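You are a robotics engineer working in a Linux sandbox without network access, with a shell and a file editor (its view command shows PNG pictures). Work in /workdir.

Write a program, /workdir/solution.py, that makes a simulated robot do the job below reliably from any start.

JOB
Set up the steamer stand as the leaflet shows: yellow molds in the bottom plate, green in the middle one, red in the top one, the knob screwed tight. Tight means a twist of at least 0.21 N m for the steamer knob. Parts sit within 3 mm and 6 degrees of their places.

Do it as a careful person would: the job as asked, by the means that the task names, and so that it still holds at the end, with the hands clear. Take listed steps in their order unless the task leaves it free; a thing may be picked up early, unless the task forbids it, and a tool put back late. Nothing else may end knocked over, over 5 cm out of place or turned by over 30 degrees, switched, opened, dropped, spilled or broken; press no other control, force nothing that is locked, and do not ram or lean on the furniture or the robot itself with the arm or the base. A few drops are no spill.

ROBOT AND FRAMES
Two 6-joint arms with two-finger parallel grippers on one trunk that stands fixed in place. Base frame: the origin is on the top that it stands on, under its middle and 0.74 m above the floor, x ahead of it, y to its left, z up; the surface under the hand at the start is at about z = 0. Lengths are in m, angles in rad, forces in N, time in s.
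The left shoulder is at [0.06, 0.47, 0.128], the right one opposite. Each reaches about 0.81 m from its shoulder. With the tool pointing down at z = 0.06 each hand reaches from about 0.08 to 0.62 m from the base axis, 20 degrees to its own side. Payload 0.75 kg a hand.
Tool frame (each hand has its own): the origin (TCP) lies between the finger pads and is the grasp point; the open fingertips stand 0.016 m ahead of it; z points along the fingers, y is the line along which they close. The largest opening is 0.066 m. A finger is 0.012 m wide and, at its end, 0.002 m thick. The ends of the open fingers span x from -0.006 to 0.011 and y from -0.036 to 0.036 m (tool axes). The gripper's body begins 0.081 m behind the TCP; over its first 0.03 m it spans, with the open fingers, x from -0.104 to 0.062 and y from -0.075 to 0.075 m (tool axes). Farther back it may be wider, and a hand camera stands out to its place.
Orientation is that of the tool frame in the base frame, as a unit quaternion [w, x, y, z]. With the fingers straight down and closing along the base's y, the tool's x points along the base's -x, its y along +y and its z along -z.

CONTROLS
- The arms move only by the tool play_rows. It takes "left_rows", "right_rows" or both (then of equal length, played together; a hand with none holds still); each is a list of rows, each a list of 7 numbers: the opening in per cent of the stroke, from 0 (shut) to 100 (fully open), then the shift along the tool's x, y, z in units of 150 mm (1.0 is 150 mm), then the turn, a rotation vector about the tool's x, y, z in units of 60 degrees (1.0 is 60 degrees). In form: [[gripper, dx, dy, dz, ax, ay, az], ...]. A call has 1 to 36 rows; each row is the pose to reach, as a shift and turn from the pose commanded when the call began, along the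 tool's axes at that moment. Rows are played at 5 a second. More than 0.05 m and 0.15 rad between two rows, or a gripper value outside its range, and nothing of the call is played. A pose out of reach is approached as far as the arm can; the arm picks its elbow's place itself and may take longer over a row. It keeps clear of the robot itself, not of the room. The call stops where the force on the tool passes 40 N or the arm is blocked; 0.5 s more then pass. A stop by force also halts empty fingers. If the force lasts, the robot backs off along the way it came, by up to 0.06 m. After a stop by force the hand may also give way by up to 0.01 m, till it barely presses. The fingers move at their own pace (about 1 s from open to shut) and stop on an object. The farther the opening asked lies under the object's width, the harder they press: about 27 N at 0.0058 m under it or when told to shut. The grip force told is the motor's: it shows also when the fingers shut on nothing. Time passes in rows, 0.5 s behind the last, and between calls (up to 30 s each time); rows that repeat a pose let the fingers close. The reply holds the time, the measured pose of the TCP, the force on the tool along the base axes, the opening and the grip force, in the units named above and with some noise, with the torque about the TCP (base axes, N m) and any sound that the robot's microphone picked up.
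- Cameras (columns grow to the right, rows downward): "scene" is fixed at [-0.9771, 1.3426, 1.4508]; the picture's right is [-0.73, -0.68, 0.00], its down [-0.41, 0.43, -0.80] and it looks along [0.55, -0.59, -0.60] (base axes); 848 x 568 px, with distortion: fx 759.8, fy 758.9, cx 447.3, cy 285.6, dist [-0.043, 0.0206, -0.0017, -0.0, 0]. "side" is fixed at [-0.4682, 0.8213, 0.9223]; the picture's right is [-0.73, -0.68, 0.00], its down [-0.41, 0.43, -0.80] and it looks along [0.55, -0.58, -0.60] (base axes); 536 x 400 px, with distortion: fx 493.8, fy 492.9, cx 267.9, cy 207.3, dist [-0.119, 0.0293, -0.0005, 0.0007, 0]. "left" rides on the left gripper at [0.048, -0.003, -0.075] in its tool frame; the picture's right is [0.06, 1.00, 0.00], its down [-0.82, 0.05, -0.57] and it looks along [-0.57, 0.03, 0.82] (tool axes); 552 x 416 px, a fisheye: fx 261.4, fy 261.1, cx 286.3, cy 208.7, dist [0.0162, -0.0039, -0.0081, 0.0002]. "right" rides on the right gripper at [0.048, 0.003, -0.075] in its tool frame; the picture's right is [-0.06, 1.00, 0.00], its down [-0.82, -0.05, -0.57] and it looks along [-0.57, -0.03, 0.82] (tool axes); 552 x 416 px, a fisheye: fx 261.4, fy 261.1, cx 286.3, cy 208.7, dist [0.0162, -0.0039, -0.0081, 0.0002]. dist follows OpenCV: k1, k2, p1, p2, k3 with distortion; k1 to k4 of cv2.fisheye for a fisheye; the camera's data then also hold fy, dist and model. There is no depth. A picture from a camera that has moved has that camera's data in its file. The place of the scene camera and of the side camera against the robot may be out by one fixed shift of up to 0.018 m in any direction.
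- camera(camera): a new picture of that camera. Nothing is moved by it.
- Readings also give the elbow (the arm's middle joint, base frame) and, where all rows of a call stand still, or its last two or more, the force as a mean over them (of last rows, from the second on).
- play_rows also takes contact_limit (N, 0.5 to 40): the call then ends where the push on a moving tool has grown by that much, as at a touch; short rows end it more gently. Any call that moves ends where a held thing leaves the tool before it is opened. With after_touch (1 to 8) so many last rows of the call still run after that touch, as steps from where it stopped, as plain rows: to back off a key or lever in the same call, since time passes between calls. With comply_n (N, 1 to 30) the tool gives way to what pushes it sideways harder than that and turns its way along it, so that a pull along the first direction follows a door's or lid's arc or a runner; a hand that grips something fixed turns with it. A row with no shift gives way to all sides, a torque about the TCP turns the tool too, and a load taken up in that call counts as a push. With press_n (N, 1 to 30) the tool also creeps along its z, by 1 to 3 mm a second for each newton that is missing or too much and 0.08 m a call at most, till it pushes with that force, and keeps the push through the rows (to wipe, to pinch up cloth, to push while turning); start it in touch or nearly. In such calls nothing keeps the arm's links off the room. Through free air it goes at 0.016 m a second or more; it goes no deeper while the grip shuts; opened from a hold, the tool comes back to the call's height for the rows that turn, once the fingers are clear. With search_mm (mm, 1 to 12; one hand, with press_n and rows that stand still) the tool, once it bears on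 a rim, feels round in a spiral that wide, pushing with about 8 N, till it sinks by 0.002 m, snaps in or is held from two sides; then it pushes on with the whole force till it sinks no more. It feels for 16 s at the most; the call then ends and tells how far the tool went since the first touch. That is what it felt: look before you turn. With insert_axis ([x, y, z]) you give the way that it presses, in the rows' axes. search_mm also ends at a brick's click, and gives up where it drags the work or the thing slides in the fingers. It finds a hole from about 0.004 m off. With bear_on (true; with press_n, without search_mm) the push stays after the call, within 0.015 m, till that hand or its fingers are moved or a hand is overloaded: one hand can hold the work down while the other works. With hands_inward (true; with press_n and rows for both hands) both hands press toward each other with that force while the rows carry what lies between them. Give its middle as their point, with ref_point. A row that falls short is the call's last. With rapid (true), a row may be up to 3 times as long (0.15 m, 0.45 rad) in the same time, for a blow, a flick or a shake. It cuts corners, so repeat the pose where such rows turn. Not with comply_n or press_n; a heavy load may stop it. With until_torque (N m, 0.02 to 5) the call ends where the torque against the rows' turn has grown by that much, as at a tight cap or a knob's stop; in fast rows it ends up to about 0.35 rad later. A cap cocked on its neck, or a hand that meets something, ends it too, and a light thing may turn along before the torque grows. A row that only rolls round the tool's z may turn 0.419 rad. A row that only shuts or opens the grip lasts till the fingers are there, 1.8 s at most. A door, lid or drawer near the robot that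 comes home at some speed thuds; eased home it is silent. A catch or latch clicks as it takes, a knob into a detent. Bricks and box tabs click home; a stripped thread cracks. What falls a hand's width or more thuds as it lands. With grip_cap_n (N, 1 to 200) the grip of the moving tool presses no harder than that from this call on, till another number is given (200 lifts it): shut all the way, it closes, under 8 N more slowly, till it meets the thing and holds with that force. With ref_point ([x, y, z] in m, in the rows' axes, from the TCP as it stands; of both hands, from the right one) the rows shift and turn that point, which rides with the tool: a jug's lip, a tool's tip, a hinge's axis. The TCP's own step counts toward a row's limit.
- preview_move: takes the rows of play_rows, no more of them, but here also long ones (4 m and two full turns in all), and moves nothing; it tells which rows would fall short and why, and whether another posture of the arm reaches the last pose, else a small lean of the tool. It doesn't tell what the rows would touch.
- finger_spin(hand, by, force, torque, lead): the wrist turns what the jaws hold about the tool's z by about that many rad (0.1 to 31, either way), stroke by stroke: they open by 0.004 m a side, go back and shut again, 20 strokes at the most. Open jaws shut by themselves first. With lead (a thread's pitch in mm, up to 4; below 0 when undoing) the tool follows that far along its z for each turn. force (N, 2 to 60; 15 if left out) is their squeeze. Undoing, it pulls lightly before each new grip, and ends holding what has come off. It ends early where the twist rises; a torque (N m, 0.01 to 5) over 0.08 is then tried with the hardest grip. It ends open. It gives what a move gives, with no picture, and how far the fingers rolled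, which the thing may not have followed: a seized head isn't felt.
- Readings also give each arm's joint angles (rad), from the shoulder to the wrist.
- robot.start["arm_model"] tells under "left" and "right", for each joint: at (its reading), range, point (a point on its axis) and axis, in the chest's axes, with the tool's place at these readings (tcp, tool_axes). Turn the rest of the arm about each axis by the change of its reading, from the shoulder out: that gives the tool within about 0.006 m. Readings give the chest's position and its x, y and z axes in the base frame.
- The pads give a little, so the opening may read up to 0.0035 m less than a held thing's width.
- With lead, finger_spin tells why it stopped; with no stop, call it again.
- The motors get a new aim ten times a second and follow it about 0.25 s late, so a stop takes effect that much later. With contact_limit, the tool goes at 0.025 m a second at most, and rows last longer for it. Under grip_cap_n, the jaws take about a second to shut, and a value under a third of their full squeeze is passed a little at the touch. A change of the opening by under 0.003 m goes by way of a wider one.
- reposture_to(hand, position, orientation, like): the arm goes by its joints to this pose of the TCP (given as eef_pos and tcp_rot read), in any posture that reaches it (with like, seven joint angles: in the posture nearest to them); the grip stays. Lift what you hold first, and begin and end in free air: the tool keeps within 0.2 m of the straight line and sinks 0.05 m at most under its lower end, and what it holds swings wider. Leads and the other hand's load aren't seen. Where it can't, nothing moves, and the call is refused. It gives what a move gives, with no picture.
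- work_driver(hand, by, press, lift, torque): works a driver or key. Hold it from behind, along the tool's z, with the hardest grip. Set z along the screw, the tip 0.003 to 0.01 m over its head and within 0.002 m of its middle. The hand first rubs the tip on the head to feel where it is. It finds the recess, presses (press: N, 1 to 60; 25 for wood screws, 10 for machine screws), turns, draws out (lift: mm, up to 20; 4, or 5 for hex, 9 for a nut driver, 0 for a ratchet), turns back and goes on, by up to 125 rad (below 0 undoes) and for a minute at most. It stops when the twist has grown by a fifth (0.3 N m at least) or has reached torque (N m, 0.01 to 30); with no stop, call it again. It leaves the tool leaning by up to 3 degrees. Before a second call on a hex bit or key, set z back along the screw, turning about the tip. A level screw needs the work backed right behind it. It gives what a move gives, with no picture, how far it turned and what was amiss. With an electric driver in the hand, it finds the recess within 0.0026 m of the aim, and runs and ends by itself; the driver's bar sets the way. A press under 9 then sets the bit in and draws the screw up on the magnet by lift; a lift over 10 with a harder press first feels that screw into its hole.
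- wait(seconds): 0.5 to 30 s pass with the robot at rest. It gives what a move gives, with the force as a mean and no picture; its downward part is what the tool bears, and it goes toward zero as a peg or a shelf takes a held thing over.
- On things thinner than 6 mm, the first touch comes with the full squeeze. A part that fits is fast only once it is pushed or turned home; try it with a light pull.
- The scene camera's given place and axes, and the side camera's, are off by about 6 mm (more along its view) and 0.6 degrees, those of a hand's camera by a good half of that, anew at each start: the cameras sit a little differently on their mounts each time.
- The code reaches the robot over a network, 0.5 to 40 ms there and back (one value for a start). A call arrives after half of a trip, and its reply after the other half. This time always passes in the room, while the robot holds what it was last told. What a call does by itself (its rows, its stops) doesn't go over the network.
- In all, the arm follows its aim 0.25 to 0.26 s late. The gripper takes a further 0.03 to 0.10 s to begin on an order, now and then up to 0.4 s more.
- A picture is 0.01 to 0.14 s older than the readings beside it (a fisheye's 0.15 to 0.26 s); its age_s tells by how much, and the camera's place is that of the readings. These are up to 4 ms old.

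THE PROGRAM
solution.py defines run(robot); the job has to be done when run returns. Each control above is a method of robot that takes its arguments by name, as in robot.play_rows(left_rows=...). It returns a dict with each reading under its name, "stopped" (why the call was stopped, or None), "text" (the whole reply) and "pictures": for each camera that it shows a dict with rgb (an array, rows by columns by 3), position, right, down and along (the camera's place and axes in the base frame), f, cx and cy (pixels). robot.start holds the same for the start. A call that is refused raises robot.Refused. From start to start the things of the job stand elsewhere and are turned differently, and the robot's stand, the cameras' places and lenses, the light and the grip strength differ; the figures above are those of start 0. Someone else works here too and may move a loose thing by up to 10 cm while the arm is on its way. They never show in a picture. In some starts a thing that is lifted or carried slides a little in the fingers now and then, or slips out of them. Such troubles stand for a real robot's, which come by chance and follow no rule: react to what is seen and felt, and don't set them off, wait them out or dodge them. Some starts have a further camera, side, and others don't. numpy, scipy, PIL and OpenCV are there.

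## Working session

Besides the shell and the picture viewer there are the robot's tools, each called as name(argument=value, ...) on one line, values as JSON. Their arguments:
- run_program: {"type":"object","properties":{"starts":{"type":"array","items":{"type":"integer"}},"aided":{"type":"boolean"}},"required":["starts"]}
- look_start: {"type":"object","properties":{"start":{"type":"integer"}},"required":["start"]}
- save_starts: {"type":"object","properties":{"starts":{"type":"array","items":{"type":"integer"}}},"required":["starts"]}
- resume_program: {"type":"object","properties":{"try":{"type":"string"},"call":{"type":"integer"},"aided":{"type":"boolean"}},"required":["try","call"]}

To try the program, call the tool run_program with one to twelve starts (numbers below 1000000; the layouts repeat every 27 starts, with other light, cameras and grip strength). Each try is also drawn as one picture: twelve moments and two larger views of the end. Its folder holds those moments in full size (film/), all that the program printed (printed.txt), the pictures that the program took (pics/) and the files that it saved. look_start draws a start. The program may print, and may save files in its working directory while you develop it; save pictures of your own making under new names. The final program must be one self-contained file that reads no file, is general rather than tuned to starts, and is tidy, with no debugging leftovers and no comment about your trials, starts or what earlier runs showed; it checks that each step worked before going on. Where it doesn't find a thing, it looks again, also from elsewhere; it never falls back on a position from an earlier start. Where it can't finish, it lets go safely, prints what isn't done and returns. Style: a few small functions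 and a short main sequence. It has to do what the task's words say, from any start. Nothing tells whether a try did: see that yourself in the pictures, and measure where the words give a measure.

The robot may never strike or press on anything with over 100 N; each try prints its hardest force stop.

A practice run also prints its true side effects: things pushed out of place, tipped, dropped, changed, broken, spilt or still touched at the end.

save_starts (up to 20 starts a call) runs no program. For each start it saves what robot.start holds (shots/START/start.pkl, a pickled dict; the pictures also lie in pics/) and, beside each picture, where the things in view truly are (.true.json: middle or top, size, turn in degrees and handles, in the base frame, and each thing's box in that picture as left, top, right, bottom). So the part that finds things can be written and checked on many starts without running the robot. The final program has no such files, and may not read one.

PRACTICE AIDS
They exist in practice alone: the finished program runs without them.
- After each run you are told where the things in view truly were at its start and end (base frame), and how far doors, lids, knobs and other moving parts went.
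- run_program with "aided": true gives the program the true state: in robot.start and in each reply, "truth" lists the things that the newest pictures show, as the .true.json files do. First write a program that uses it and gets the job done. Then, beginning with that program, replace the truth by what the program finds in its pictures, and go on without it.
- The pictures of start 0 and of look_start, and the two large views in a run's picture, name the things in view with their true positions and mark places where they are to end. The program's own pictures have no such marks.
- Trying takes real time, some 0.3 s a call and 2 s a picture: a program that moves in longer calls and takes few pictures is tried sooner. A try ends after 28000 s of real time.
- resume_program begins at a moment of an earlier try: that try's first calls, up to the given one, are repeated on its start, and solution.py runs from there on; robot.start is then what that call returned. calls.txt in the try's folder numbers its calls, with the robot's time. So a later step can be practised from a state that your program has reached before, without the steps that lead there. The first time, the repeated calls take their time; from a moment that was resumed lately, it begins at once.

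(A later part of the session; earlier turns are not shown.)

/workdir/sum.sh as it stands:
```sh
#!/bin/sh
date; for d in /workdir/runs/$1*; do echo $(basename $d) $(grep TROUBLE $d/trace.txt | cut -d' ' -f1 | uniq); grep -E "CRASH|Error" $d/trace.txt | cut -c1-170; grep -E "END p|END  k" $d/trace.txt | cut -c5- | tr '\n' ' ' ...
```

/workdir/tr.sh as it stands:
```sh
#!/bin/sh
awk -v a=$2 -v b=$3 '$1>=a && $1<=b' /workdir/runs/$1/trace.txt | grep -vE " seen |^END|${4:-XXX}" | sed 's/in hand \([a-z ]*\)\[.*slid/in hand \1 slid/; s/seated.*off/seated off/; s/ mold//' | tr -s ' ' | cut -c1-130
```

run_program(starts=[309,336,325,327,330,332,335,337,338,339,341,342], aided=true)

```text
start 309: the program ran to its end; ended at 1453 s after 694 calls; force stops 0; side effects: none; picture: runs/032_start309/film.png
truly, at the start (base frame, m): steamer foot middle [0.407, -0.057, 0.091], turned -32.0 degrees; steamer plate middle [0.245, 0.402, 0.033], turned 15.0 degrees; batter mold middle [0.253, -0.23, 0.024], turned -84.0 degrees; batter mold middle [0.337, -0.355, 0.024], turned -84.0 degrees; batter mold middle [0.399, -0.281, 0.024], turned -84.0 degrees; steamer plate middle [0.193, 0.198, 0.031], turned -21.0 degrees; batter mold middle [0.26, -0.296, 0.024], turned -84.0 degrees; batter mold middle [0.322, -0.222, 0.024], turned -84.0 degrees; batter mold middle [0.425, -0.343, 0.024], turned -92.0 degrees; steamer plate middle [0.469, 0.32, 0.033], turned -89.0 degrees; batter mold middle [0.267, -0.363, 0.024], turned -84.0 degrees; batter mold middle [0.33, -0.289, 0.024], turned -84.0 degrees; batter mold middle [0.392, -0.215, 0.024], turned -84.0 degrees; steamer knob middle [0.345, -0.426, 0.028], turned -84.0 degrees; steamer plate board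 middle [0.34, 0.302, 0.005], turned -90.0 degrees; steamer stand leaflet middle [0.609, -0.043, 0.133], turned -89.0 degrees
truly, at the end (base frame, m): steamer foot middle [0.263, 0.038, 0.091], turned -16.0 degrees; steamer plate middle [0.263, 0.038, 0.142], turned 88.0 degrees; batter mold middle [0.244, 0.072, 0.033], turned -77.0 degrees; batter mold middle [0.243, 0.003, 0.032], turned -22.0 degrees; batter mold middle [0.304, 0.037, 0.032], turned 66.0 degrees; steamer plate middle [0.263, 0.037, 0.052], turned 90.0 degrees; batter mold middle [0.242, 0.003, 0.077], turned -156.0 degrees; batter mold middle [0.244, 0.072, 0.077], turned -67.0 degrees; batter mold middle [0.303, 0.036, 0.077], turned 68.0 degrees; steamer plate middle [0.263, 0.037, 0.097], turned -32.0 degrees; batter mold middle [0.241, 0.005, 0.122], turned 45.0 degrees; batter mold middle [0.302, 0.036, 0.122], turned 78.0 degrees; batter mold middle [0.244, 0.074, 0.122], turned -68.0 degrees; steamer knob middle [0.263, 0.038, 0.182], turned -88.0 degrees; steamer plate board middle [0.34, 0.302, 0.005], turned -90.0 degrees; steamer mold board middle [0.333, -0.322, 0.005], turned -84.0 degrees

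start 336: the program ran to its end; ended at 1448 s after 662 calls; force stops 0; side effects: none; picture: runs/032_start336/film.png
truly, at the start (base frame, m): steamer foot middle [0.407, -0.057, 0.091], turned -32.0 degrees; steamer plate middle [0.245, 0.402, 0.033], turned 15.0 degrees; batter mold middle [0.253, -0.23, 0.024], turned -84.0 degrees; batter mold middle [0.337, -0.355, 0.024], turned -84.0 degrees; batter mold middle [0.399, -0.281, 0.024], turned -84.0 degrees; steamer plate middle [0.193, 0.198, 0.031], turned -21.0 degrees; batter mold middle [0.26, -0.296, 0.024], turned -84.0 degrees; batter mold middle [0.322, -0.222, 0.024], turned -84.0 degrees; batter mold middle [0.425, -0.343, 0.024], turned -92.0 degrees; steamer plate middle [0.469, 0.32, 0.033], turned -89.0 degrees; batter mold middle [0.267, -0.363, 0.024], turned -84.0 degrees; batter mold middle [0.33, -0.289, 0.024], turned -84.0 degrees; batter mold middle [0.392, -0.215, 0.024], turned -84.0 degrees; steamer knob middle [0.345, -0.426, 0.028], turned -84.0 degrees; steamer stand leaflet middle [0.609, -0.043, 0.133], turned -89.0 degrees; steamer plate board middle [0.34, 0.302, 0.005], turned -90.0 degrees
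truly, at the end (base frame, m): steamer foot middle [0.255, 0.039, 0.091], turned -13.0 degrees; steamer plate middle [0.255, 0.04, 0.142], turned -145.0 degrees; batter mold middle [0.233, 0.072, 0.032], turned -69.0 degrees; batter mold middle [0.238, 0.003, 0.032], turned -13.0 degrees; batter mold middle [0.295, 0.042, 0.032], turned 81.0 degrees; steamer plate middle [0.255, 0.039, 0.052], turned 94.0 degrees; batter mold middle [0.296, 0.042, 0.077], turned -92.0 degrees; batter mold middle [0.232, 0.071, 0.077], turned -169.0 degrees; batter mold middle [0.238, 0.003, 0.077], turned -85.0 degrees; steamer plate middle [0.255, 0.039, 0.097], turned -26.0 degrees; batter mold middle [0.294, 0.042, 0.122], turned 113.0 degrees; batter mold middle [0.237, 0.002, 0.122], turned -8.0 degrees; batter mold middle [0.232, 0.072, 0.122], turned -59.0 degrees; steamer knob middle [0.255, 0.039, 0.182], turned -168.0 degrees; steamer mold board middle [0.333, -0.322, 0.005], turned -84.0 degrees; steamer plate board middle [0.34, 0.302, 0.005], turned -90.0 degrees

start 325: the program ran to its end; ended at 1370 s after 633 calls; force stops 0; side effects: none; picture: runs/032_start325/film.png
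truly, at the start (base frame, m): steamer foot middle [0.206, 0.064, 0.091], turned -96.0 degrees; steamer plate middle [0.226, 0.444, 0.033], turned -90.0 degrees; batter mold middle [0.221, -0.062, 0.024], turned -101.0 degrees; batter mold middle [0.264, -0.207, 0.024], turned -101.0 degrees; batter mold middle [0.346, -0.154, 0.024], turned -101.0 degrees; steamer plate middle [0.226, 0.296, 0.033], turned -90.0 degrees; batter mold middle [0.208, -0.127, 0.024], turned -101.0 degrees; batter mold middle [0.29, -0.075, 0.024], turned -101.0 degrees; batter mold middle [0.333, -0.22, 0.024], turned -101.0 degrees; steamer plate middle [0.356, 0.37, 0.033], turned -30.0 degrees; batter mold middle [0.196, -0.193, 0.024], turned -101.0 degrees; batter mold middle [0.277, -0.141, 0.024], turned -101.0 degrees; batter mold middle [0.409, -0.096, 0.019], turned 108.0 degrees; steamer knob middle [0.251, -0.276, 0.028], turned -101.0 degrees; steamer mold board middle [0.271, -0.173, 0.005], turned -101.0 degrees; steamer stand leaflet middle [0.555, 0.073, 0.133], turned -90.0 degrees
truly, at the end (base frame, m): steamer foot middle [0.248, 0.069, 0.091], turned -97.0 degrees; steamer plate middle [0.248, 0.069, 0.142], turned -21.0 degrees; batter mold middle [0.223, 0.1, 0.033], turned -100.0 degrees; batter mold middle [0.235, 0.03, 0.033], turned -139.0 degrees; batter mold middle [0.288, 0.076, 0.032], turned 77.0 degrees; steamer plate middle [0.248, 0.069, 0.052], turned -20.0 degrees; batter mold middle [0.288, 0.076, 0.077], turned -102.0 degrees; batter mold middle [0.222, 0.1, 0.077], turned 153.0 degrees; batter mold middle [0.235, 0.031, 0.077], turned -12.0 degrees; steamer plate middle [0.248, 0.069, 0.097], turned -20.0 degrees; batter mold middle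 [0.287, 0.076, 0.122], turned 46.0 degrees; batter mold middle [0.223, 0.1, 0.122], turned 161.0 degrees; batter mold middle [0.233, 0.032, 0.122], turned -140.0 degrees; steamer knob middle [0.248, 0.069, 0.182], turned -180.0 degrees; steamer plate board middle [0.29, 0.37, 0.005], turned -90.0 degrees; steamer mold board middle [0.271, -0.173, 0.005], turned -101.0 degrees

start 327: the program ran to its end; ended at 1361 s after 635 calls; force stops 0; side effects: none; picture: runs/032_start327/film.png
truly, at the start (base frame, m): steamer foot middle [0.262, -0.001, 0.091], turned -36.0 degrees; steamer plate middle [0.276, 0.394, 0.033], turned -90.0 degrees; batter mold middle [0.248, -0.162, 0.024], turned -86.0 degrees; batter mold middle [0.327, -0.291, 0.024], turned -86.0 degrees; batter mold middle [0.392, -0.22, 0.024], turned -86.0 degrees; steamer plate middle [0.197, 0.221, 0.032], turned -125.0 degrees; batter mold middle [0.253, -0.229, 0.024], turned -86.0 degrees; batter mold middle [0.318, -0.158, 0.024], turned -86.0 degrees; batter mold middle [0.397, -0.287, 0.024], turned -86.0 degrees; steamer plate middle [0.406, 0.32, 0.033], turned -30.0 degrees; batter mold middle [0.257, -0.296, 0.024], turned -86.0 degrees; batter mold middle [0.322, -0.224, 0.024], turned -86.0 degrees; batter mold middle [0.388, -0.153, 0.024], turned -86.0 degrees; steamer knob middle [0.332, -0.362, 0.028], turned -86.0 degrees; steamer mold board middle [0.325, -0.257, 0.005], turned -86.0 degrees; steamer stand leaflet middle [0.605, 0.03, 0.133], turned -90.0 degrees
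truly, at the end (base frame, m): steamer foot middle [0.245, 0.035, 0.091], turned -34.0 degrees; steamer plate middle [0.246, 0.035, 0.142], turned -24.0 degrees; batter mold middle [0.223, 0.067, 0.032], turned -80.0 degrees; batter mold middle [0.229, -0.002, 0.033], turned 36.0 degrees; batter mold middle [0.285, 0.04, 0.033], turned -31.0 degrees; steamer plate middle [0.245, 0.035, 0.052], turned -25.0 degrees; batter mold middle [0.221, 0.066, 0.077], turned 160.0 degrees; batter mold middle [0.229, -0.002, 0.077], turned 25.0 degrees; batter mold middle [0.285, 0.039, 0.077], turned 70.0 degrees; steamer plate middle [0.245, 0.035, 0.097], turned -144.0 degrees; batter mold middle [0.229, -0.002, 0.122], turned -150.0 degrees; batter mold middle [0.286, 0.038, 0.122], turned 58.0 degrees; batter mold middle [0.222, 0.066, 0.122], turned -67.0 degrees; steamer knob middle [0.245, 0.035, 0.182], turned 58.0 degrees; steamer plate board middle [0.34, 0.32, 0.005], turned -90.0 degrees; steamer mold board middle [0.325, -0.257, 0.005], turned -86.0 degrees

start 330: the program ran to its end; ended at 1337 s after 621 calls; force stops 0; side effects: none; picture: runs/032_start330/film.png
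truly, at the start (base frame, m): steamer foot middle [0.245, 0.051, 0.091], turned -162.0 degrees; steamer plate middle [0.236, 0.48, 0.033], turned -88.0 degrees; batter mold middle [0.135, -0.104, 0.014], turned -84.0 degrees; batter mold middle [0.29, -0.244, 0.024], turned -90.0 degrees; batter mold middle [0.36, -0.177, 0.024], turned -90.0 degrees; steamer plate middle [0.241, 0.332, 0.033], turned -88.0 degrees; batter mold middle [0.22, -0.177, 0.024], turned -90.0 degrees; batter mold middle [0.29, -0.11, 0.024], turned -90.0 degrees; batter mold middle [0.36, -0.244, 0.024], turned -90.0 degrees; steamer plate middle [0.369, 0.41, 0.033], turned -28.0 degrees; batter mold middle [0.22, -0.244, 0.024], turned -90.0 degrees; batter mold middle [0.29, -0.177, 0.024], turned -90.0 degrees; batter mold middle [0.36, -0.11, 0.024], turned -90.0 degrees; steamer knob middle [0.29, -0.315, 0.028], turned -90.0 degrees; steamer mold board middle [0.29, -0.21, 0.005], turned -90.0 degrees; steamer stand leaflet middle [0.538, 0.024, 0.133], turned -95.0 degrees
truly, at the end (base frame, m): steamer foot middle [0.239, 0.068, 0.091], turned 163.0 degrees; steamer plate middle [0.239, 0.068, 0.142], turned 63.0 degrees; batter mold middle [0.238, 0.108, 0.032], turned 118.0 degrees; batter mold middle [0.206, 0.047, 0.033], turned -136.0 degrees; batter mold middle [0.275, 0.05, 0.032], turned -96.0 degrees; steamer plate middle [0.239, 0.068, 0.052], turned -57.0 degrees; batter mold middle [0.274, 0.05, 0.077], turned 16.0 degrees; batter mold middle [0.236, 0.107, 0.077], turned -118.0 degrees; batter mold middle [0.206, 0.045, 0.077], turned 3.0 degrees; steamer plate middle [0.239, 0.068, 0.097], turned -56.0 degrees; batter mold middle [0.273, 0.051, 0.122],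 turned 46.0 degrees; batter mold middle [0.205, 0.046, 0.122], turned -68.0 degrees; batter mold middle [0.236, 0.108, 0.122], turned -127.0 degrees; steamer knob middle [0.239, 0.068, 0.182], turned -155.0 degrees; steamer plate board middle [0.303, 0.408, 0.005], turned -88.0 degrees; steamer mold board middle [0.29, -0.21, 0.005], turned -90.0 degrees

start 332: the program ran to its end; ended at 1339 s after 639 calls; force stops 0; side effects: none; picture: runs/032_start332/film.png
truly, at the start (base frame, m): steamer foot middle [0.391, 0.038, 0.091], turned 162.0 degrees; steamer plate middle [0.278, 0.373, 0.033], turned -98.0 degrees; batter mold middle [0.248, -0.199, 0.024], turned -80.0 degrees; batter mold middle [0.329, -0.322, 0.024], turned 172.0 degrees; batter mold middle [0.397, -0.242, 0.024], turned -80.0 degrees; steamer plate middle [0.182, 0.151, 0.031], turned -120.0 degrees; batter mold middle [0.259, -0.265, 0.024], turned -80.0 degrees; batter mold middle [0.317, -0.188, 0.024], turned -80.0 degrees; batter mold middle [0.408, -0.308, 0.024], turned -80.0 degrees; steamer plate middle [0.396, 0.281, 0.033], turned -38.0 degrees; batter mold middle [0.27, -0.332, 0.024], turned -80.0 degrees; batter mold middle [0.328, -0.254, 0.024], turned -80.0 degrees; batter mold middle [0.386, -0.176, 0.024], turned -80.0 degrees; steamer knob middle [0.351, -0.39, 0.028], turned -80.0 degrees; steamer plate board middle [0.33, 0.291, 0.005], turned -98.0 degrees; steamer mold board middle [0.334, -0.286, 0.005], turned -80.0 degrees
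truly, at the end (base frame, m): steamer foot middle [0.268, 0.035, 0.091], turned 148.0 degrees; steamer plate middle [0.268, 0.035, 0.142], turned -24.0 degrees; batter mold middle [0.244, 0.068, 0.033], turned -75.0 degrees; batter mold middle [0.252, -0.001, 0.032], turned -47.0 degrees; batter mold middle [0.306, 0.041, 0.033], turned -26.0 degrees; steamer plate middle [0.267, 0.036, 0.052], turned -22.0 degrees; batter mold middle [0.252, -0.003, 0.077], turned 171.0 degrees; batter mold middle [0.243, 0.068, 0.077], turned -53.0 degrees; batter mold middle [0.308, 0.04, 0.077], turned 91.0 degrees; steamer plate middle [0.268, 0.035, 0.097], turned -143.0 degrees; batter mold middle [0.251, -0.001, 0.122], turned 38.0 degrees; batter mold middle [0.307, 0.039, 0.122], turned 78.0 degrees; batter mold middle [0.242, 0.067, 0.122], turned -54.0 degrees; steamer knob middle [0.268, 0.035, 0.182], turned 179.0 degrees; steamer plate board middle [0.33, 0.291, 0.005], turned -98.0 degrees; steamer mold board middle [0.334, -0.286, 0.005], turned -80.0 degrees

start 335: the program ran to its end; ended at 1394 s after 662 calls; force stops 0; side effects: none; picture: runs/032_start335/film.png
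truly, at the start (base frame, m): steamer foot middle [0.149, 0.068, 0.091], turned -48.0 degrees; steamer plate middle [0.277, 0.419, 0.033], turned -88.0 degrees; batter mold middle [0.241, -0.189, 0.024], turned -80.0 degrees; batter mold middle [0.333, -0.31, 0.024], turned -80.0 degrees; batter mold middle [0.441, -0.217, 0.018], turned -89.0 degrees; steamer plate middle [0.282, 0.271, 0.033], turned -88.0 degrees; batter mold middle [0.252, -0.256, 0.024], turned -80.0 degrees; batter mold middle [0.31, -0.178, 0.024], turned -80.0 degrees; batter mold middle [0.402, -0.298, 0.024], turned -80.0 degrees; steamer plate middle [0.409, 0.349, 0.033], turned -28.0 degrees; batter mold middle [0.264, -0.322, 0.024], turned -80.0 degrees; batter mold middle [0.321, -0.244, 0.024], turned -80.0 degrees; batter mold middle [0.379, -0.166, 0.024], turned -80.0 degrees; steamer knob middle [0.345, -0.38, 0.028], turned -80.0 degrees; steamer mold board middle [0.327, -0.276, 0.005], turned -80.0 degrees; steamer stand leaflet middle [0.608, 0.03, 0.133], turned -89.0 degrees
truly, at the end (base frame, m): steamer foot middle [0.241, 0.044, 0.091], turned -39.0 degrees; steamer plate middle [0.241, 0.044, 0.142], turned -21.0 degrees; batter mold middle [0.215, 0.075, 0.032], turned -62.0 degrees; batter mold middle [0.281, 0.051, 0.033], turned -10.0 degrees; batter mold middle [0.227, 0.007, 0.032], turned 20.0 degrees; steamer plate middle [0.241, 0.044, 0.052], turned -21.0 degrees; batter mold middle [0.216, 0.075, 0.077], turned 139.0 degrees; batter mold middle [0.281, 0.052, 0.077], turned -72.0 degrees; batter mold middle [0.227, 0.007, 0.077], turned 7.0 degrees; steamer plate middle [0.241, 0.045, 0.097], turned -140.0 degrees; batter mold middle [0.227, 0.006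, 0.122], turned 48.0 degrees; batter mold middle [0.282, 0.05, 0.122], turned -60.0 degrees; batter mold middle [0.216, 0.075, 0.122], turned -62.0 degrees; steamer knob middle [0.241, 0.044, 0.182], turned -116.0 degrees; steamer mold board middle [0.327, -0.276, 0.005], turned -80.0 degrees; steamer plate board middle [0.343, 0.347, 0.005], turned -88.0 degrees
Trouble: the right arm stopped: stopped in row 6 (right hand): the held thing left the tool; the commanded pose is now the measured one

start 337: the program ran to its end; ended at 1621 s after 769 calls; force stops 0; side effects: none; picture: runs/032_start337/film.png
truly, at the start (base frame, m): steamer foot middle [0.388, 0.033, 0.091], turned -112.0 degrees; steamer plate middle [0.276, 0.394, 0.033], turned -90.0 degrees; batter mold middle [0.252, -0.158, 0.024], turned -87.0 degrees; batter mold middle [0.329, -0.288, 0.024], turned -87.0 degrees; batter mold middle [0.395, -0.218, 0.024], turned -87.0 degrees; steamer plate middle [0.209, 0.237, 0.033], turned 1.0 degrees; batter mold middle [0.256, -0.225, 0.024], turned -87.0 degrees; batter mold middle [0.322, -0.155, 0.024], turned -87.0 degrees; batter mold middle [0.399, -0.285, 0.024], turned -87.0 degrees; steamer plate middle [0.406, 0.32, 0.033], turned -30.0 degrees; batter mold middle [0.259, -0.292, 0.024], turned -87.0 degrees; batter mold middle [0.326, -0.221, 0.024], turned -87.0 degrees; batter mold middle [0.392, -0.151, 0.024], turned -87.0 degrees; steamer knob middle [0.332, -0.359, 0.028], turned -87.0 degrees; steamer mold board middle [0.327, -0.254, 0.005], turned -87.0 degrees; steamer stand leaflet middle [0.614, -0.011, 0.133], turned -88.0 degrees
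truly, at the end (base frame, m): steamer foot middle [0.27, 0.045, 0.091], turned -129.0 degrees; steamer plate middle [0.27, 0.044, 0.142], turned -30.0 degrees; batter mold middle [0.251, 0.079, 0.032], turned -75.0 degrees; batter mold middle [0.251, 0.011, 0.032], turned 30.0 degrees; batter mold middle [0.311, 0.045, 0.032], turned 51.0 degrees; steamer plate middle [0.271, 0.045, 0.052], turned 90.0 degrees; batter mold middle [0.31, 0.044, 0.077], turned -89.0 degrees; batter mold middle [0.25, 0.079, 0.077], turned 147.0 degrees; batter mold middle [0.25, 0.01, 0.077], turned 32.0 degrees; steamer plate middle [0.27, 0.044, 0.097], turned -150.0 degrees; batter mold middle [0.251, 0.011, 0.122], turned 25.0 degrees; batter mold middle [0.31, 0.044, 0.122], turned 48.0 degrees; batter mold middle [0.25, 0.079, 0.122], turned -70.0 degrees; steamer knob middle [0.27, 0.045, 0.182], turned -142.0 degrees; steamer plate board middle [0.34, 0.32, 0.005], turned -90.0 degrees; steamer mold board middle [0.327, -0.254, 0.005], turned -87.0 degrees
Trouble: the left arm stopped: stopped in row 11 (left hand): the held thing left the tool; the commanded pose is now the measured one
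Trouble: the fingers missed the green mold

start 338: the program ran to its end; ended at 1315 s after 625 calls; force stops 0; side effects: none; picture: runs/032_start338/film.png
truly, at the start (base frame, m): steamer foot middle [0.237, 0.032, 0.091], turned -81.0 degrees; steamer plate middle [0.226, 0.444, 0.033], turned -90.0 degrees; batter mold middle [0.18, -0.087, 0.018], turned -39.0 degrees; batter mold middle [0.274, -0.255, 0.024], turned -101.0 degrees; batter mold middle [0.356, -0.203, 0.024], turned -101.0 degrees; steamer plate middle [0.159, 0.286, 0.033], turned 13.0 degrees; batter mold middle [0.219, -0.175, 0.024], turned -101.0 degrees; batter mold middle [0.3, -0.123, 0.024], turned -101.0 degrees; batter mold middle [0.343, -0.269, 0.024], turned -101.0 degrees; steamer plate middle [0.356, 0.37, 0.033], turned -30.0 degrees; batter mold middle [0.206, -0.241, 0.024], turned -101.0 degrees; batter mold middle [0.287, -0.189, 0.024], turned -101.0 degrees; batter mold middle [0.369, -0.137, 0.024], turned -101.0 degrees; steamer knob middle [0.26, -0.324, 0.028], turned -101.0 degrees; steamer mold board middle [0.281, -0.222, 0.005], turned -101.0 degrees; steamer stand leaflet middle [0.553, 0.054, 0.133], turned -89.0 degrees
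truly, at the end (base frame, m): steamer foot middle [0.239, 0.03, 0.091], turned -81.0 degrees; steamer plate middle [0.239, 0.03, 0.142], turned 99.0 degrees; batter mold middle [0.226, -0.007, 0.032], turned -47.0 degrees; batter mold middle [0.279, 0.038, 0.032], turned 101.0 degrees; batter mold middle [0.213, 0.06, 0.033], turned -50.0 degrees; steamer plate middle [0.239, 0.03, 0.052], turned 100.0 degrees; batter mold middle [0.279, 0.037, 0.077], turned 21.0 degrees; batter mold middle [0.213, 0.06, 0.077], turned 155.0 degrees; batter mold middle [0.225, -0.008, 0.077], turned 79.0 degrees; steamer plate middle [0.239, 0.029, 0.097], turned -140.0 degrees; batter mold middle [0.225, -0.007, 0.122], turned -14.0 degrees; batter mold middle [0.28, 0.035, 0.122], turned -84.0 degrees; batter mold middle [0.214, 0.06, 0.122], turned -95.0 degrees; steamer knob middle [0.239, 0.03, 0.182], turned 178.0 degrees; steamer plate board middle [0.29, 0.37, 0.005], turned -90.0 degrees; steamer mold board middle [0.281, -0.222, 0.005], turned -101.0 degrees

start 339: the program ran to its end; ended at 1577 s after 717 calls; force stops 0; side effects: none; picture: runs/032_start339/film.png
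truly, at the start (base frame, m): steamer foot middle [0.158, 0.048, 0.091], turned 43.0 degrees; steamer plate middle [0.276, 0.394, 0.033], turned -90.0 degrees; batter mold middle [0.172, -0.148, 0.014], turned 84.0 degrees; batter mold middle [0.339, -0.279, 0.024], turned -88.0 degrees; batter mold middle [0.468, -0.207, 0.018], turned 148.0 degrees; steamer plate middle [0.276, 0.246, 0.033], turned -90.0 degrees; batter mold middle [0.267, -0.214, 0.024], turned -88.0 degrees; batter mold middle [0.288, -0.15, 0.024], turned 159.0 degrees; batter mold middle [0.409, -0.276, 0.024], turned -88.0 degrees; steamer plate middle [0.406, 0.32, 0.033], turned -30.0 degrees; batter mold middle [0.269, -0.281, 0.024], turned -88.0 degrees; batter mold middle [0.337, -0.212, 0.024], turned -88.0 degrees; batter mold middle [0.405, -0.143, 0.024], turned -88.0 degrees; steamer knob middle [0.342, -0.35, 0.028], turned -88.0 degrees; steamer mold board middle [0.338, -0.245, 0.005], turned -88.0 degrees; steamer stand leaflet middle [0.62, 0.024, 0.133], turned -89.0 degrees
truly, at the end (base frame, m): steamer foot middle [0.254, 0.06, 0.091], turned 48.0 degrees; steamer plate middle [0.254, 0.06, 0.142], turned -29.0 degrees; batter mold middle [0.233, 0.094, 0.032], turned 75.0 degrees; batter mold middle [0.294, 0.061, 0.032], turned 95.0 degrees; batter mold middle [0.235, 0.024, 0.032], turned 95.0 degrees; steamer plate middle [0.255, 0.06, 0.052], turned -28.0 degrees; batter mold middle [0.295, 0.06, 0.077], turned -84.0 degrees; batter mold middle [0.234, 0.092, 0.077], turned 63.0 degrees; batter mold middle [0.235, 0.023, 0.077], turned 12.0 degrees; steamer plate middle [0.255, 0.059, 0.097], turned -148.0 degrees; batter mold middle [0.294, 0.059, 0.122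], turned 83.0 degrees; batter mold middle [0.235, 0.024, 0.122], turned -11.0 degrees; batter mold middle [0.235, 0.093, 0.122], turned -59.0 degrees; steamer knob middle [0.254, 0.06, 0.182], turned -125.0 degrees; steamer plate board middle [0.34, 0.32, 0.005], turned -90.0 degrees; steamer mold board middle [0.338, -0.245, 0.005], turned -88.0 degrees
Trouble: the yellow mold does not sit in its hole
Trouble: the right arm stopped: stopped in row 6 (right hand): the held thing left the tool; the commanded pose is now the measured one

start 341: the program ran to its end; ended at 1296 s after 618 calls; force stops 0; side effects: none; picture: runs/032_start341/film.png
truly, at the start (base frame, m): steamer foot middle [0.319, 0.011, 0.091], turned -114.0 degrees; steamer plate middle [0.276, 0.394, 0.033], turned -90.0 degrees; batter mold middle [0.186, -0.141, 0.014], turned -160.0 degrees; batter mold middle [0.34, -0.294, 0.024], turned -90.0 degrees; batter mold middle [0.41, -0.227, 0.024], turned -90.0 degrees; steamer plate middle [0.276, 0.246, 0.033], turned -90.0 degrees; batter mold middle [0.27, -0.227, 0.024], turned -90.0 degrees; batter mold middle [0.328, -0.156, 0.024], turned 113.0 degrees; batter mold middle [0.41, -0.294, 0.024], turned -90.0 degrees; steamer plate middle [0.406, 0.32, 0.033], turned -30.0 degrees; batter mold middle [0.27, -0.294, 0.024], turned -90.0 degrees; batter mold middle [0.34, -0.227, 0.024], turned -90.0 degrees; batter mold middle [0.435, -0.166, 0.024], turned 101.0 degrees; steamer knob middle [0.34, -0.365, 0.028], turned -90.0 degrees; steamer stand leaflet middle [0.59, -0.008, 0.133], turned -90.0 degrees; steamer mold board middle [0.34, -0.26, 0.005], turned -90.0 degrees
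truly, at the end (base frame, m): steamer foot middle [0.25, 0.041, 0.091], turned -114.0 degrees; steamer plate middle [0.25, 0.041, 0.142], turned -27.0 degrees; batter mold middle [0.228, 0.074, 0.033], turned 174.0 degrees; batter mold middle [0.231, 0.005, 0.032], turned 27.0 degrees; batter mold middle [0.29, 0.043, 0.032], turned 90.0 degrees; steamer plate middle [0.25, 0.041, 0.052], turned -27.0 degrees; batter mold middle [0.291, 0.044, 0.077], turned 52.0 degrees; batter mold middle [0.228, 0.075, 0.077], turned 123.0 degrees; batter mold middle [0.232, 0.005, 0.077], turned 15.0 degrees; steamer plate middle [0.25, 0.041, 0.097], turned -147.0 degrees; batter mold middle [0.232, 0.005, 0.122], turned -139.0 degrees; batter mold middle [0.29, 0.043, 0.122], turned 43.0 degrees; batter mold middle [0.227, 0.074, 0.122], turned 118.0 degrees; steamer knob middle [0.25, 0.041, 0.182], turned -5.0 degrees; steamer plate board middle [0.34, 0.32, 0.005], turned -90.0 degrees; steamer mold board middle [0.34, -0.26, 0.005], turned -90.0 degrees

start 342: the program ran to its end; ended at 1771 s after 820 calls; force stops 0; side effects: none; picture: runs/032_start342/film.png
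truly, at the start (base frame, m): steamer foot middle [0.27, 0.029, 0.091], turned -166.0 degrees; steamer plate middle [0.226, 0.444, 0.033], turned -90.0 degrees; batter mold middle [0.177, -0.125, 0.024], turned -90.0 degrees; batter mold middle [0.246, -0.26, 0.024], turned -90.0 degrees; batter mold middle [0.317, -0.194, 0.024], turned -90.0 degrees; steamer plate middle [0.226, 0.296, 0.033], turned -90.0 degrees; batter mold middle [0.177, -0.192, 0.024], turned -90.0 degrees; batter mold middle [0.266, -0.129, 0.024], turned 119.0 degrees; batter mold middle [0.316, -0.261, 0.024], turned -90.0 degrees; steamer plate middle [0.356, 0.37, 0.033], turned -30.0 degrees; batter mold middle [0.176, -0.259, 0.024], turned -90.0 degrees; batter mold middle [0.247, -0.193, 0.024], turned -90.0 degrees; batter mold middle [0.379, -0.115, 0.014], turned 24.0 degrees; steamer knob middle [0.246, -0.331, 0.028], turned -90.0 degrees; steamer stand leaflet middle [0.561, 0.055, 0.133], turned -88.0 degrees; steamer mold board middle [0.247, -0.226, 0.005], turned -90.0 degrees
truly, at the end (base frame, m): steamer foot middle [0.261, 0.039, 0.091], turned -173.0 degrees; steamer plate middle [0.261, 0.04, 0.142], turned 92.0 degrees; batter mold middle [0.244, 0.004, 0.033], turned 144.0 degrees; batter mold middle [0.3, 0.043, 0.032], turned 84.0 degrees; batter mold middle [0.239, 0.073, 0.033], turned 172.0 degrees; steamer plate middle [0.261, 0.039, 0.052], turned -26.0 degrees; batter mold middle [0.3, 0.042, 0.077], turned 62.0 degrees; batter mold middle [0.24, 0.074, 0.077], turned -178.0 degrees; batter mold middle [0.243, 0.005, 0.077], turned 33.0 degrees; steamer plate middle [0.261, 0.04, 0.097], turned -147.0 degrees; batter mold middle [0.302, 0.042,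 0.122], turned -128.0 degrees; batter mold middle [0.243, 0.006, 0.122], turned -16.0 degrees; batter mold middle [0.241, 0.074, 0.122], turned 7.0 degrees; steamer knob middle [0.261, 0.039, 0.182], turned 171.0 degrees; steamer plate board middle [0.29, 0.37, 0.005], turned -90.0 degrees; steamer mold board middle [0.247, -0.226, 0.005], turned -90.0 degrees
Trouble: there is no sure way to grip the yellow mold
Trouble: there is no sure way to grip the yellow mold
Trouble: the red mold does not sit in its hole
```

```bash
cd /workdir; ./sum.sh 032
```

```text
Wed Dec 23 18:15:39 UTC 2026
032_start309
plate r1 z52 t0 y90; r1 z97 t0 y88; r0 z142 t0 y88;  knob r0 z182 t0 y272; ;
 line 1 1 4 0 0 0 3 1
152 torques 0.0875 [0.18 0.3 0.24 0.37 0.4 0.46] [0.6, -4.2, 18.5] 0.0316
032_start325
plate r0 z52 t0 y100; r0 z97 t0 y100; r0 z142 t0 y99;  knob r0 z182 t0 y180; ;
 line -1 -0 0 0 -0 1
138 torques 0.07 [0.24 0.18 0.29 0.31 0.37 0.41 0.38] [-1.9, 2.1, 8.6] 0.0309
032_start327
plate r0 z52 t0 y95; r0 z97 t0 y96; r1 z142 t0 y96;  knob r0 z182 t0 y58; ;
 line 0 -0 -1 -1 0 0
144 torques 0.0625 [0.25 0.33 0.37 0.39 0.42] [-0.5, -2.1, 18.3] 0.0313
032_start330
plate r0 z52 t0 y63; r0 z97 t0 y64; r0 z142 t0 y63;  knob r0 z182 t0 y205; ;
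 line -1 2 0 -2 -1 0
137 torques 0.0625 [0.24 0.29 0.28 0.37 0.34 0.38 0.44] [-0.4, -2.5, 13.4] 0.031
032_start332
plate r1 z52 t0 y98; r0 z97 t0 y97; r0 z142 t0 y96;  knob r0 z182 t0 y179; ;
 line -4 -1 -5 0 0 1 1
134 torques 0.0975 [0.19 0.2 0.24 0.29 0.28 0.35 0.36 0.35 0.43] [1.6, -3.9, 14.4] 0.0315
032_start335 82
plate r0 z52 t0 y99; r1 z97 t0 y100; r0 z142 t0 y99;  knob r0 z182 t0 y244; ;
 line -0 -0 0 -0 0 0
141 torques 0.0575 [0.2 0.16 0.21 0.2 0.19 0.2 0.25 0.27 0.3 0.34 0.38 0.37 0.37] [-1.2, -0.4, 14.4] 0.0314
032_start336
plate r0 z52 t0 y94; r0 z97 t0 y94; r1 z142 t0 y95;  knob r0 z182 t0 y192; ;
 line -0 -0 0 -1 -0 -0
148 torques 0.07 [0.19 0.22 0.26 0.31 0.15 0.18 0.33 0.28 0.37 0.35 0.36 0.42] [2.1, -5.0, 12.8] 0.0313
032_start337 27 78
plate r1 z52 t0 y90; r1 z97 t0 y90; r1 z142 t0 y90;  knob r0 z182 t0 y218; ;
 line 0 1 0 -0 0 1
159 torques 0.0625 [0.25 0.31 0.32 0.36 0.35 0.37 0.28 0.24 0.26 0.31 0.36 0.39 0.44] [-1.2, -1.4, 10.4] 0.0312
032_start338
plate r0 z52 t0 y100; r1 z97 t0 y100; r0 z142 t0 y99;  knob r0 z182 t0 y178; ;
 line 5 -1 -0 -0 0 2 0
136 torques 0.075 [0.21 0.3 0.28 0.34 0.39 0.38 0.44] [-2.8, 4.8, 14.8] 0.0311
032_start339 58 92
plate r1 z52 t0 y92; r1 z97 t0 y92; r0 z142 t0 y91;  knob r0 z182 t0 y235; ;
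 line -0 1 0 3 -0 0 0
165 torques 0.065 [0.22 0.3 0.32 0.34 0.4 0.38] [0.7, -3.4, 18.4] 0.0311
032_start341
plate r0 z52 t0 y93; r0 z97 t0 y93; r0 z142 t0 y93;  knob r0 z182 t0 y355; ;
 line -0 1 -1 0 -0 -0
133 torques 0.06 [0.35 0.37 0.4 0.4 ] [1.3, -4.6, 14.1] 0.0315
032_start342 47 77 163
plate r0 z52 t0 y94; r1 z97 t0 y93; r1 z142 t0 y92;  knob r0 z182 t0 y171; ;
 line -0 -0 -1 2 1 1
195 torques 0.0775 [0.22 0.26 0.24 0.31 0.29 0.37 0.44 0.36] [0.0, -1.5, 16.3] 0.0313
```

```bash
cd /workdir; awk '$1>=30 && $1<=100' runs/032_start342/trace.txt | grep -vE "seen (green|red|plate|knob)|^END" | sed 's/in hand \([a-z ]*\)\[.*slid/in hand \1 slid/; s/seated.*off/seated off/; s/ mold//' | tr -s ' ' | cut -c1-120; ./tr.sh 032_start342 157 175
```

```text
30 stand 1 [253.1 38.4 -1.5] t[0.1 0.1] h-110.5 [] 0.71
30 line -0.2689
31 stand 1 [252.4 38.2 -1. ] t[-0. 0.1] h-110.2 [] 0.74
31 shares [0. 0. 0.]
31 plan yellow 1 0.95 0.9
33 again yellow [ 310.8 -199.4 17.8] t[ 2.5 19.4] h1.3 0.43
33 seen yellow [ 310.8 -199.4 17.8] t[ 2.5 19.4] h1.3 0.43
34 in hand yellow slid [-2.9 6.2 -1.5] t[ 3.7 -4. ] h0.2 [0.19, 0.29, 0.33, 0.19, 0.2, 0.18] 0.041
35 in hand yellow slid [4.1 5.9 0.9] t[ -6.2 -10.4] h0.7 [0.19, 0.47, 0.48, 0.2, 0.22, 0.29] 0.041
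35 stand 1 [251.6 39.4 -0.5] t[ 0. -0.] h-110.3 [] 0.83
35 down [-0.5 -0.6 5.9]
37 stand 1 [251.1 39.3 0.1] t[0.2 0.1] h-110.2 [] 0.49
37 seated off [-0.9 -0.6 -5.7] t[0.1 0.2] h-129.8 0.44
37 plan yellow 1 0.75 0.9
39 again yellow [ 239.6 -259.8 10.5] t[ 14.6 -21.4] h-3.1 0.6
39 seen yellow [ 239.6 -259.8 10.5] t[ 14.6 -21.4] h-3.1 0.6
39 plan yellow 0 0.42 0.82
41 again yellow [ 241.3 -261. 12.6] t[-0.9 -9.7] h-0.2 0.55
41 seen yellow [ 241.3 -261. 12.6] t[-0.9 -9.7] h-0.2 0.55
41 plan yellow 0 0.82 0.82
43 again yellow [ 241.8 -259.6 24.9] t[-0. 0.1] h0.0 0.66
43 seen yellow [ 241.8 -259.6 24.9] t[-0. 0.1] h0.0 0.66
43 plan yellow 1 0.91 0.9
45 again yellow [ 242.2 -261.6 14.5] t[-0. 0.] h-0.0 0.29
45 seen yellow [ 241. -260.8 9.4] t[ -1.1 -11.2] h0.3 0.66
45 plan yellow 0 0.21 0.82
47 again yellow [ 242.1 -260.3 24.6] t[-0.3 1.2] h-0.6 0.71
47 seen yellow [ 242.1 -260.3 24.6] t[-0.3 1.2] h-0.6 0.71
47 TROUBLE there is no sure way to grip the yellow
51 seen yellow [ 242.9 -266.7 10.2] t[-0.5 22.9] h-2.0 0.6
52 stand 1 [252.3 37.7 -0.9] t[-0.1 0.1] h-110.8 [2] 0.73
52 shares [0. 0. 0.65]
52 plan yellow 0 0.5 0.81
54 again yellow [ 242.8 -260.8 9.2] t[ -9.3 -17. ] h1.7 0.44
54 seen yellow [ 242.8 -260.8 9.2] t[ -9.3 -17. ] h1.7 0.44
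54 plan yellow 0 0.11 0.81
56 again yellow [ 241.3 -261.1 19. ] t[-0.8 -2. ] h-0.0 0.49
56 seen yellow [ 241.3 -261.1 19. ] t[-0.8 -2. ] h-0.0 0.49
56 plan yellow 1 0.85 0.89
58 again yellow [ 241.1 -260.2 24.8] t[-0.2 0.6] h0.6 0.64
58 seen yellow [ 241.1 -260.2 24.8] t[-0.2 0.6] h0.6 0.64
59 in hand yellow slid [ 0.8 -0.3 -0.6] t[-0. 0.] h0.0 [0.55, 0.51, 0.49, 0.48, 0.31, 0.27] 0.0427
60 in hand yellow slid [-1. 1.3 0.4] t[ 0.4 -0.7] h-0.0 [0.54, 0.57, 0.52, 0.43, 0.2, 0.17] 0.0427
60 stand 1 [251.9 38.6 -3.2] t[0. 0.3] h-110.5 [2] 0.77
60 down [-0.3 0. 6.3]
62 stand 1 [252.1 38.9 -0.6] t[-0.2 0.2] h-110.1 [2] 0.48
62 seated off [ 1.8 -0.7 -2.9] t[-6.6 6.7] h-11.1 0.43
67 seen yellow [ 167.9 -124.7 17.8] t[-0.1 0. ] h-0.0 0.58
67 plan yellow 1 0.91 0.9
69 again yellow [ 170. -133.1 18.7] t[ 1.9 22.5] h2.0 0.36
69 seen yellow [ 170. -133.1 18.7] t[ 1.9 22.5] h2.0 0.36
69 plan yellow 1 0.95 0.9
71 again yellow [ 171.5 -126.1 7.5] t[ 4.5 -17.3] h0.8 0.47
71 seen yellow [ 171.5 -126.1 7.5] t[ 4.5 -17.3] h0.8 0.47
71 plan yellow 0 -0.62 0.82
73 again yellow [ 170. -127.4 22.3] t[4. 1.5] h-0.6 0.52
73 seen yellow [ 170. -127.4 22.3] t[4. 1.5] h-0.6 0.52
73 plan yellow 1 0.91 0.9
75 again yellow [ 172.8 -125.9 14.8] t[-22.8 -24.1] h7.1 0.41
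75 seen yellow [ 172.8 -125.9 14.8] t[-22.8 -24.1] h7.1 0.41
75 plan yellow 0 0.86 0.82
77 again yellow [ 170.3 -126.3 11. ] t[ 2.1 -11.4] h0.0 0.62
77 seen yellow [ 170.3 -126.3 11. ] t[ 2.1 -11.4] h0.0 0.62
77 TROUBLE there is no sure way to grip the yellow
82 stand 1 [252.5 37.9 -0.9] t[-0.1 0.1] h-109.8 [2, 1] 0.73
82 shares [0. 0.78 0.67]
87 seen yellow [ 167.9 -124.1 17.3] t[-0.1 0. ] h-0.0 0.52
87 plan yellow 1 0.91 0.91
89 again yellow [ 169.8 -126.7 18.4] t[ 0. -0.] h-0.0 0.34
89 seen yellow [ 171.1 -128.2 13.5] t[-2.1 -8. ] h0.9 0.64
89 plan yellow 0 0.73 0.82
91 again yellow [ 171.4 -125.9 24.8] t[-0.8 0.5] h-0.2 0.72
91 seen yellow [ 171.4 -125.9 24.8] t[-0.8 0.5] h-0.2 0.72
91 plan yellow 1 0.91 0.91
93 again yellow [ 171.9 -127.3 24.8] t[ 0.1 -0. ] h0.0 0.58
93 seen yellow [ 171.9 -127.3 24.8] t[ 0.1 -0. ] h0.0 0.58
94 in hand yellow slid [ 0.1 0.5 -0.8] t[0. 0.] h0.0 [0.58, 0.53, 0.27, 0.53, 0.3, 0.33] 0.0427
95 in hand yellow slid [ 0.4 0.1 -0.2] t[-0.1 -0. ] h-0.0 [0.6, 0.55, 0.55, 0.45, 0.27, 0.27] 0.0427
95 stand 1 [252.1 38.6 -0.4] t[-0.1 0.2] h-110.0 [2, 1] 0.61
95 down [-0.4 0.8 6. ]
97 stand 1 [251.8 39.3 0. ] t[-0. 0.1] h-109.8 [2, 1] 0.47
97 seated off [-0.2 -0.3 -0. ] t[ 0.2 -0.1] h109.8 0.72
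98 stand 1 [252.4 37.5 -0.8] t[-0.1 0.1] h-102.2 [2, 1, 0] 0.46
98 shares [0.7 0.57 0.56]
99 stand 1 [253. 38.6 -0.9] t[ 0. -0.1] h-110.1 [2, 1, 0] 0.58
99 line -0.3954
100 stand 1 [252.6 38.6 -0.5] t[0.2 0.2] h-109.8 [2, 1, 0] 0.58
100 plan plate 0 0.91 0.99
157 stand 3 [252. 39.4 -0.9] t[0. 0.2] h-112.2 [2] 0.59
157 seated off [0.6 0.1 0.7] t[ 0.1 -0.3] h-7.8 0.68
157 plan red 0 0.92 0.98
159 again red [ 240.7 -193.2 24.7] t[-0. 0.1] h-0.0 0.62
160 in hand red slid [ 0.3 -0.3 -1.1] t[-0.7 0.4] h0.0 [0.62, 0.65, 0.64, 0.31, 0.29, 0.25] 0.0422
161 in hand red slid [-1.3 0.4 1. ] t[0.1 0. ] h-0.0 [0.43, 0.42, 0.18, 0.27, 0.18, 0.16] 0.0422
161 stand 3 [252.4 39.8 -1.1] t[-0.1 0.1] h-112.1 [2, 1] 0.69
161 down [-0.8 -0.9 4.3]
163 stand 3 [252.2 39.3 -1. ] t[-0. 0.1] h-111.9 [2, 1] 0.56
163 seated off [ 5.6 -0.7 -5.1] t[-19.2 1. ] h115.4 0.36
163 TROUBLE the red does not sit in its hole
168 stand 3 [252.4 38.7 -1. ] t[-0. -0.] h-112.2 [2, 1] 0.57
168 shares [0.96 0.79 0.9 ]
168 plan red 0 0.67 0.79
170 again red [236.2 -1.3 117.4] t[ 3.1 15.3] h2.0 0.45
171 in hand red slid [ 0.1 -1.2 -1. ] t[ 0. -0.] h-0.0 [0.48, 0.49, 0.39, 0.32, 0.15, 0.16] 0.042
172 in hand red slid [-0. 0. -0.] t[-0. -0.] h0.0 [0.45, 0.47, 0.14, 0.34, 0.15, 0.18] 0.042
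172 stand 3 [252.4 39.8 -0.8] t[-0.1 0.1] h-112.1 [2, 1] 0.64
172 down [-0.9 -0.2 4.5]
174 stand 3 [252.7 38.9 -0.8] t[-0. 0.2] h-112.1 [2, 1] 0.53
174 seated off [ 4.6 -0.9 -5.6] t[-18.8 1.1] h115.2 0.38
175 stand 3 [252.5 39.4 -2.3] t[0. 0.1] h-112.2 [2, 1, 0] 0.68
175 shares [0.96 0.86 0.87]
```

```bash
cd /workdir; ./tr.sh 032_start337 22 36; ./tr.sh 032_start337 72 90; echo; ./tr.sh 032_start339 50 70; cat dev/show.py
```

```text
23 again foot [385.2 33.8 -2.3] t[0.2 0. ] h-0.1 0.65
24 stand 0 [261.1 46.5 1.5] t[0.2 0.2] h-111.6 [] 0.62
24 plan plate 2 0.9 0.98
26 again plate [205.2 238.2 12.7] t[0.3 1. ] h30.9 0.9
27 in hand plate slid [ 1.1 -0.3 0.4] t[-0.2 -0.3] h-0.2 [0.74, 0.76, 0.76, 0.76, 0.2, 0.08] 0.0163
27 TROUBLE the left arm stopped: stopped in row 11 (left hand): the held thing left the tool; the commanded pose is now the measur
36 foot to [256.5 46.9 0. ] t[0. 0.] h-0.0
72 in hand plate slid [-0.7 -0.6 0. ] t[-0. -0.3] h5.9 [0.39, 0.81, 0.81, 0.8, 0.15, 0.15] 0.0163
73 in hand plate slid [-0. 0. -0.1] t[0.1 0.2] h-0.0 [0.67, 0.7, 0.7, 0.7, 0.25, 0.1] 0.0163
74 in hand plate slid [-0. -0.1 -0. ] t[-0.1 -0.2] h0.1 [0.75, 0.76, 0.76, 0.76, 0.18, 0.12] 0.0163
74 stand 1 [264.1 46.7 -1.4] t[ 0.1 -0.1] h-112.6 [2, 1, 0] 0.62
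74 peck [0 0 0] True [-0.8 0.1 -8.3] [0.3, -1.0, 3.0]
74 down [-0.1 -0.3 1.1] [-0.3, -0.1, 2.2]
75 stand 2 [260.8 47.8 -1.1] t[0.2 0. ] h-112.7 [] 0.59
75 line 0.2256
76 stand 2 [262.7 46. -2.8] t[-0.1 0.1] h-112.9 [] 0.65
76 shares [0. 0. 0.]
76 plan green 0 0.92 0.91
78 again green [ 316.1 -152.8 24.7] t[0. 0.] h-0.0 0.46
78 TROUBLE the fingers missed the green
83 stand 2 [263.1 45.7 -3. ] t[-0.1 0.1] h-113.2 [] 0.62
83 shares [0. 0. 0.]
83 plan green 0 0.91 0.91
85 again green [ 279.5 -172.6 24.5] t[0.1 0. ] h-0.0 0.75
85 plan green 0 0.92 0.91
87 again green [ 279.8 -172.5 24.8] t[ 0.1 -0. ] h-0.0 0.78
88 in hand green slid [-1.1 -0.1 -0.6] t[-0.2 -0.1] h-0.1 [0.65, 0.65, 0.66, 0.65, 0.26, 0.19] 0.0418
89 in hand green slid [ 0.2 -0.5 -0. ] t[-0.1 0.2] h-0.0 [0.73, 0.71, 0.33, 0.52, 0.32, 0.26] 0.0422
89 stand 2 [261.3 44.7 -3.1] t[-0.1 0.3] h-112.8 [] 0.8
89 down [0.5 0.4 5.7]

50 plan yellow 0 -0.49 0.83
52 again yellow [ 468.8 -204.9 14.8] t[51.9 -1.3] h-0.1 0.44
52 plan yellow 8 0.25 0.8
54 again yellow [ 470.1 -204.5 18.6] t[49.1 -4.5] h-0.8 0.63
55 in hand yellow slid [0.8 0.3 2.4] t[-17.9 -2. ] h0.3 [0.25, 0.29, 0.39, 0.27, 0.39, 0.32] 0.0428
56 in hand yellow slid [-11.2 -1.5 4. ] t[ 8.2 -1.4] h-0.2 [0.21, 0.34, 0.27, 0.41, 0.22, 0.28] 0.0428
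56 stand 1 [239.4 49.6 -3.6] t[0.6 0.5] h-110.8 [2, 1] 0.61
56 down [-0.6 2.6 20.5]
58 stand 1 [246.8 58.5 -3.5] t[0.2 0.2] h-112.2 [2, 1] 0.26
58 seated off [-1. -0.9 6.1] t[27.1 20.3] h106.5 0.43
58 TROUBLE the yellow does not sit in its hole
63 stand 1 [249. 57. -1.9] t[-0.2 0. ] h-111.8 [2, 1] 0.62
63 shares [0.96 0.84 0.92]
63 plan yellow 0 0.67 0.79
65 again yellow [229.8 21.9 40.5] t[ 18.3 -31.4] h-11.6 0.9
65 plan yellow 0 0.55 0.34
67 again yellow [230.7 21.9 39. ] t[ 18.7 -30.4] h-7.1 0.82
68 in hand yellow slid [-0.2 -0.2 -0.1] t[ 0.1 -0.4] h0.0 [0.65, 0.65, 0.68, 0.64, 0.24, 0.25] 0.0426
69 in hand yellow slid [-0.7 -1.2 0.2] t[-2.2 -1. ] h0.0 [0.55, 0.7, 0.68, 0.65, 0.29, 0.25] 0.0412
69 stand 1 [246.7 56.7 -2.1] t[-0.1 0.1] h-111.6 [2, 1] 0.68
69 down [ 0.3 -0.5 16.7]
from lib import *
import sys
K={k.name:k for k in (FOOT,PLATE,CAP,*MOLDS)}
def tiles(run,idx,what=None,w=330,raw=True,k=2):
    E=entries(run); ims=[]
    for i in idx:
        v=mk(E[i]); im=canvas(v,k); a=im.copy(); P=None
        for tag,name,T in E[i]['marks']:
            if name is None or (what and tag not in what): continue
            draw(im,v,K[name].model if name in K else partial(stand_outline,name,[]),T); P=place(T) if name in K else place(T@up(deck(name))) if P is None else P
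        if w==0: ims+=[label(im,f'{i}',k=.8,p=(2,25))]; continue
        if raw: ims.append(label(cut(a,v,P,w),f'{run} {i}'))
        ims.append(label(cut(im,v,P,w),f'{i}'))
    return ims
if __name__=='__main__':
    sheet(tiles(sys.argv[1],map(int,sys.argv[2:]),w=0,k=1.25),2)
```

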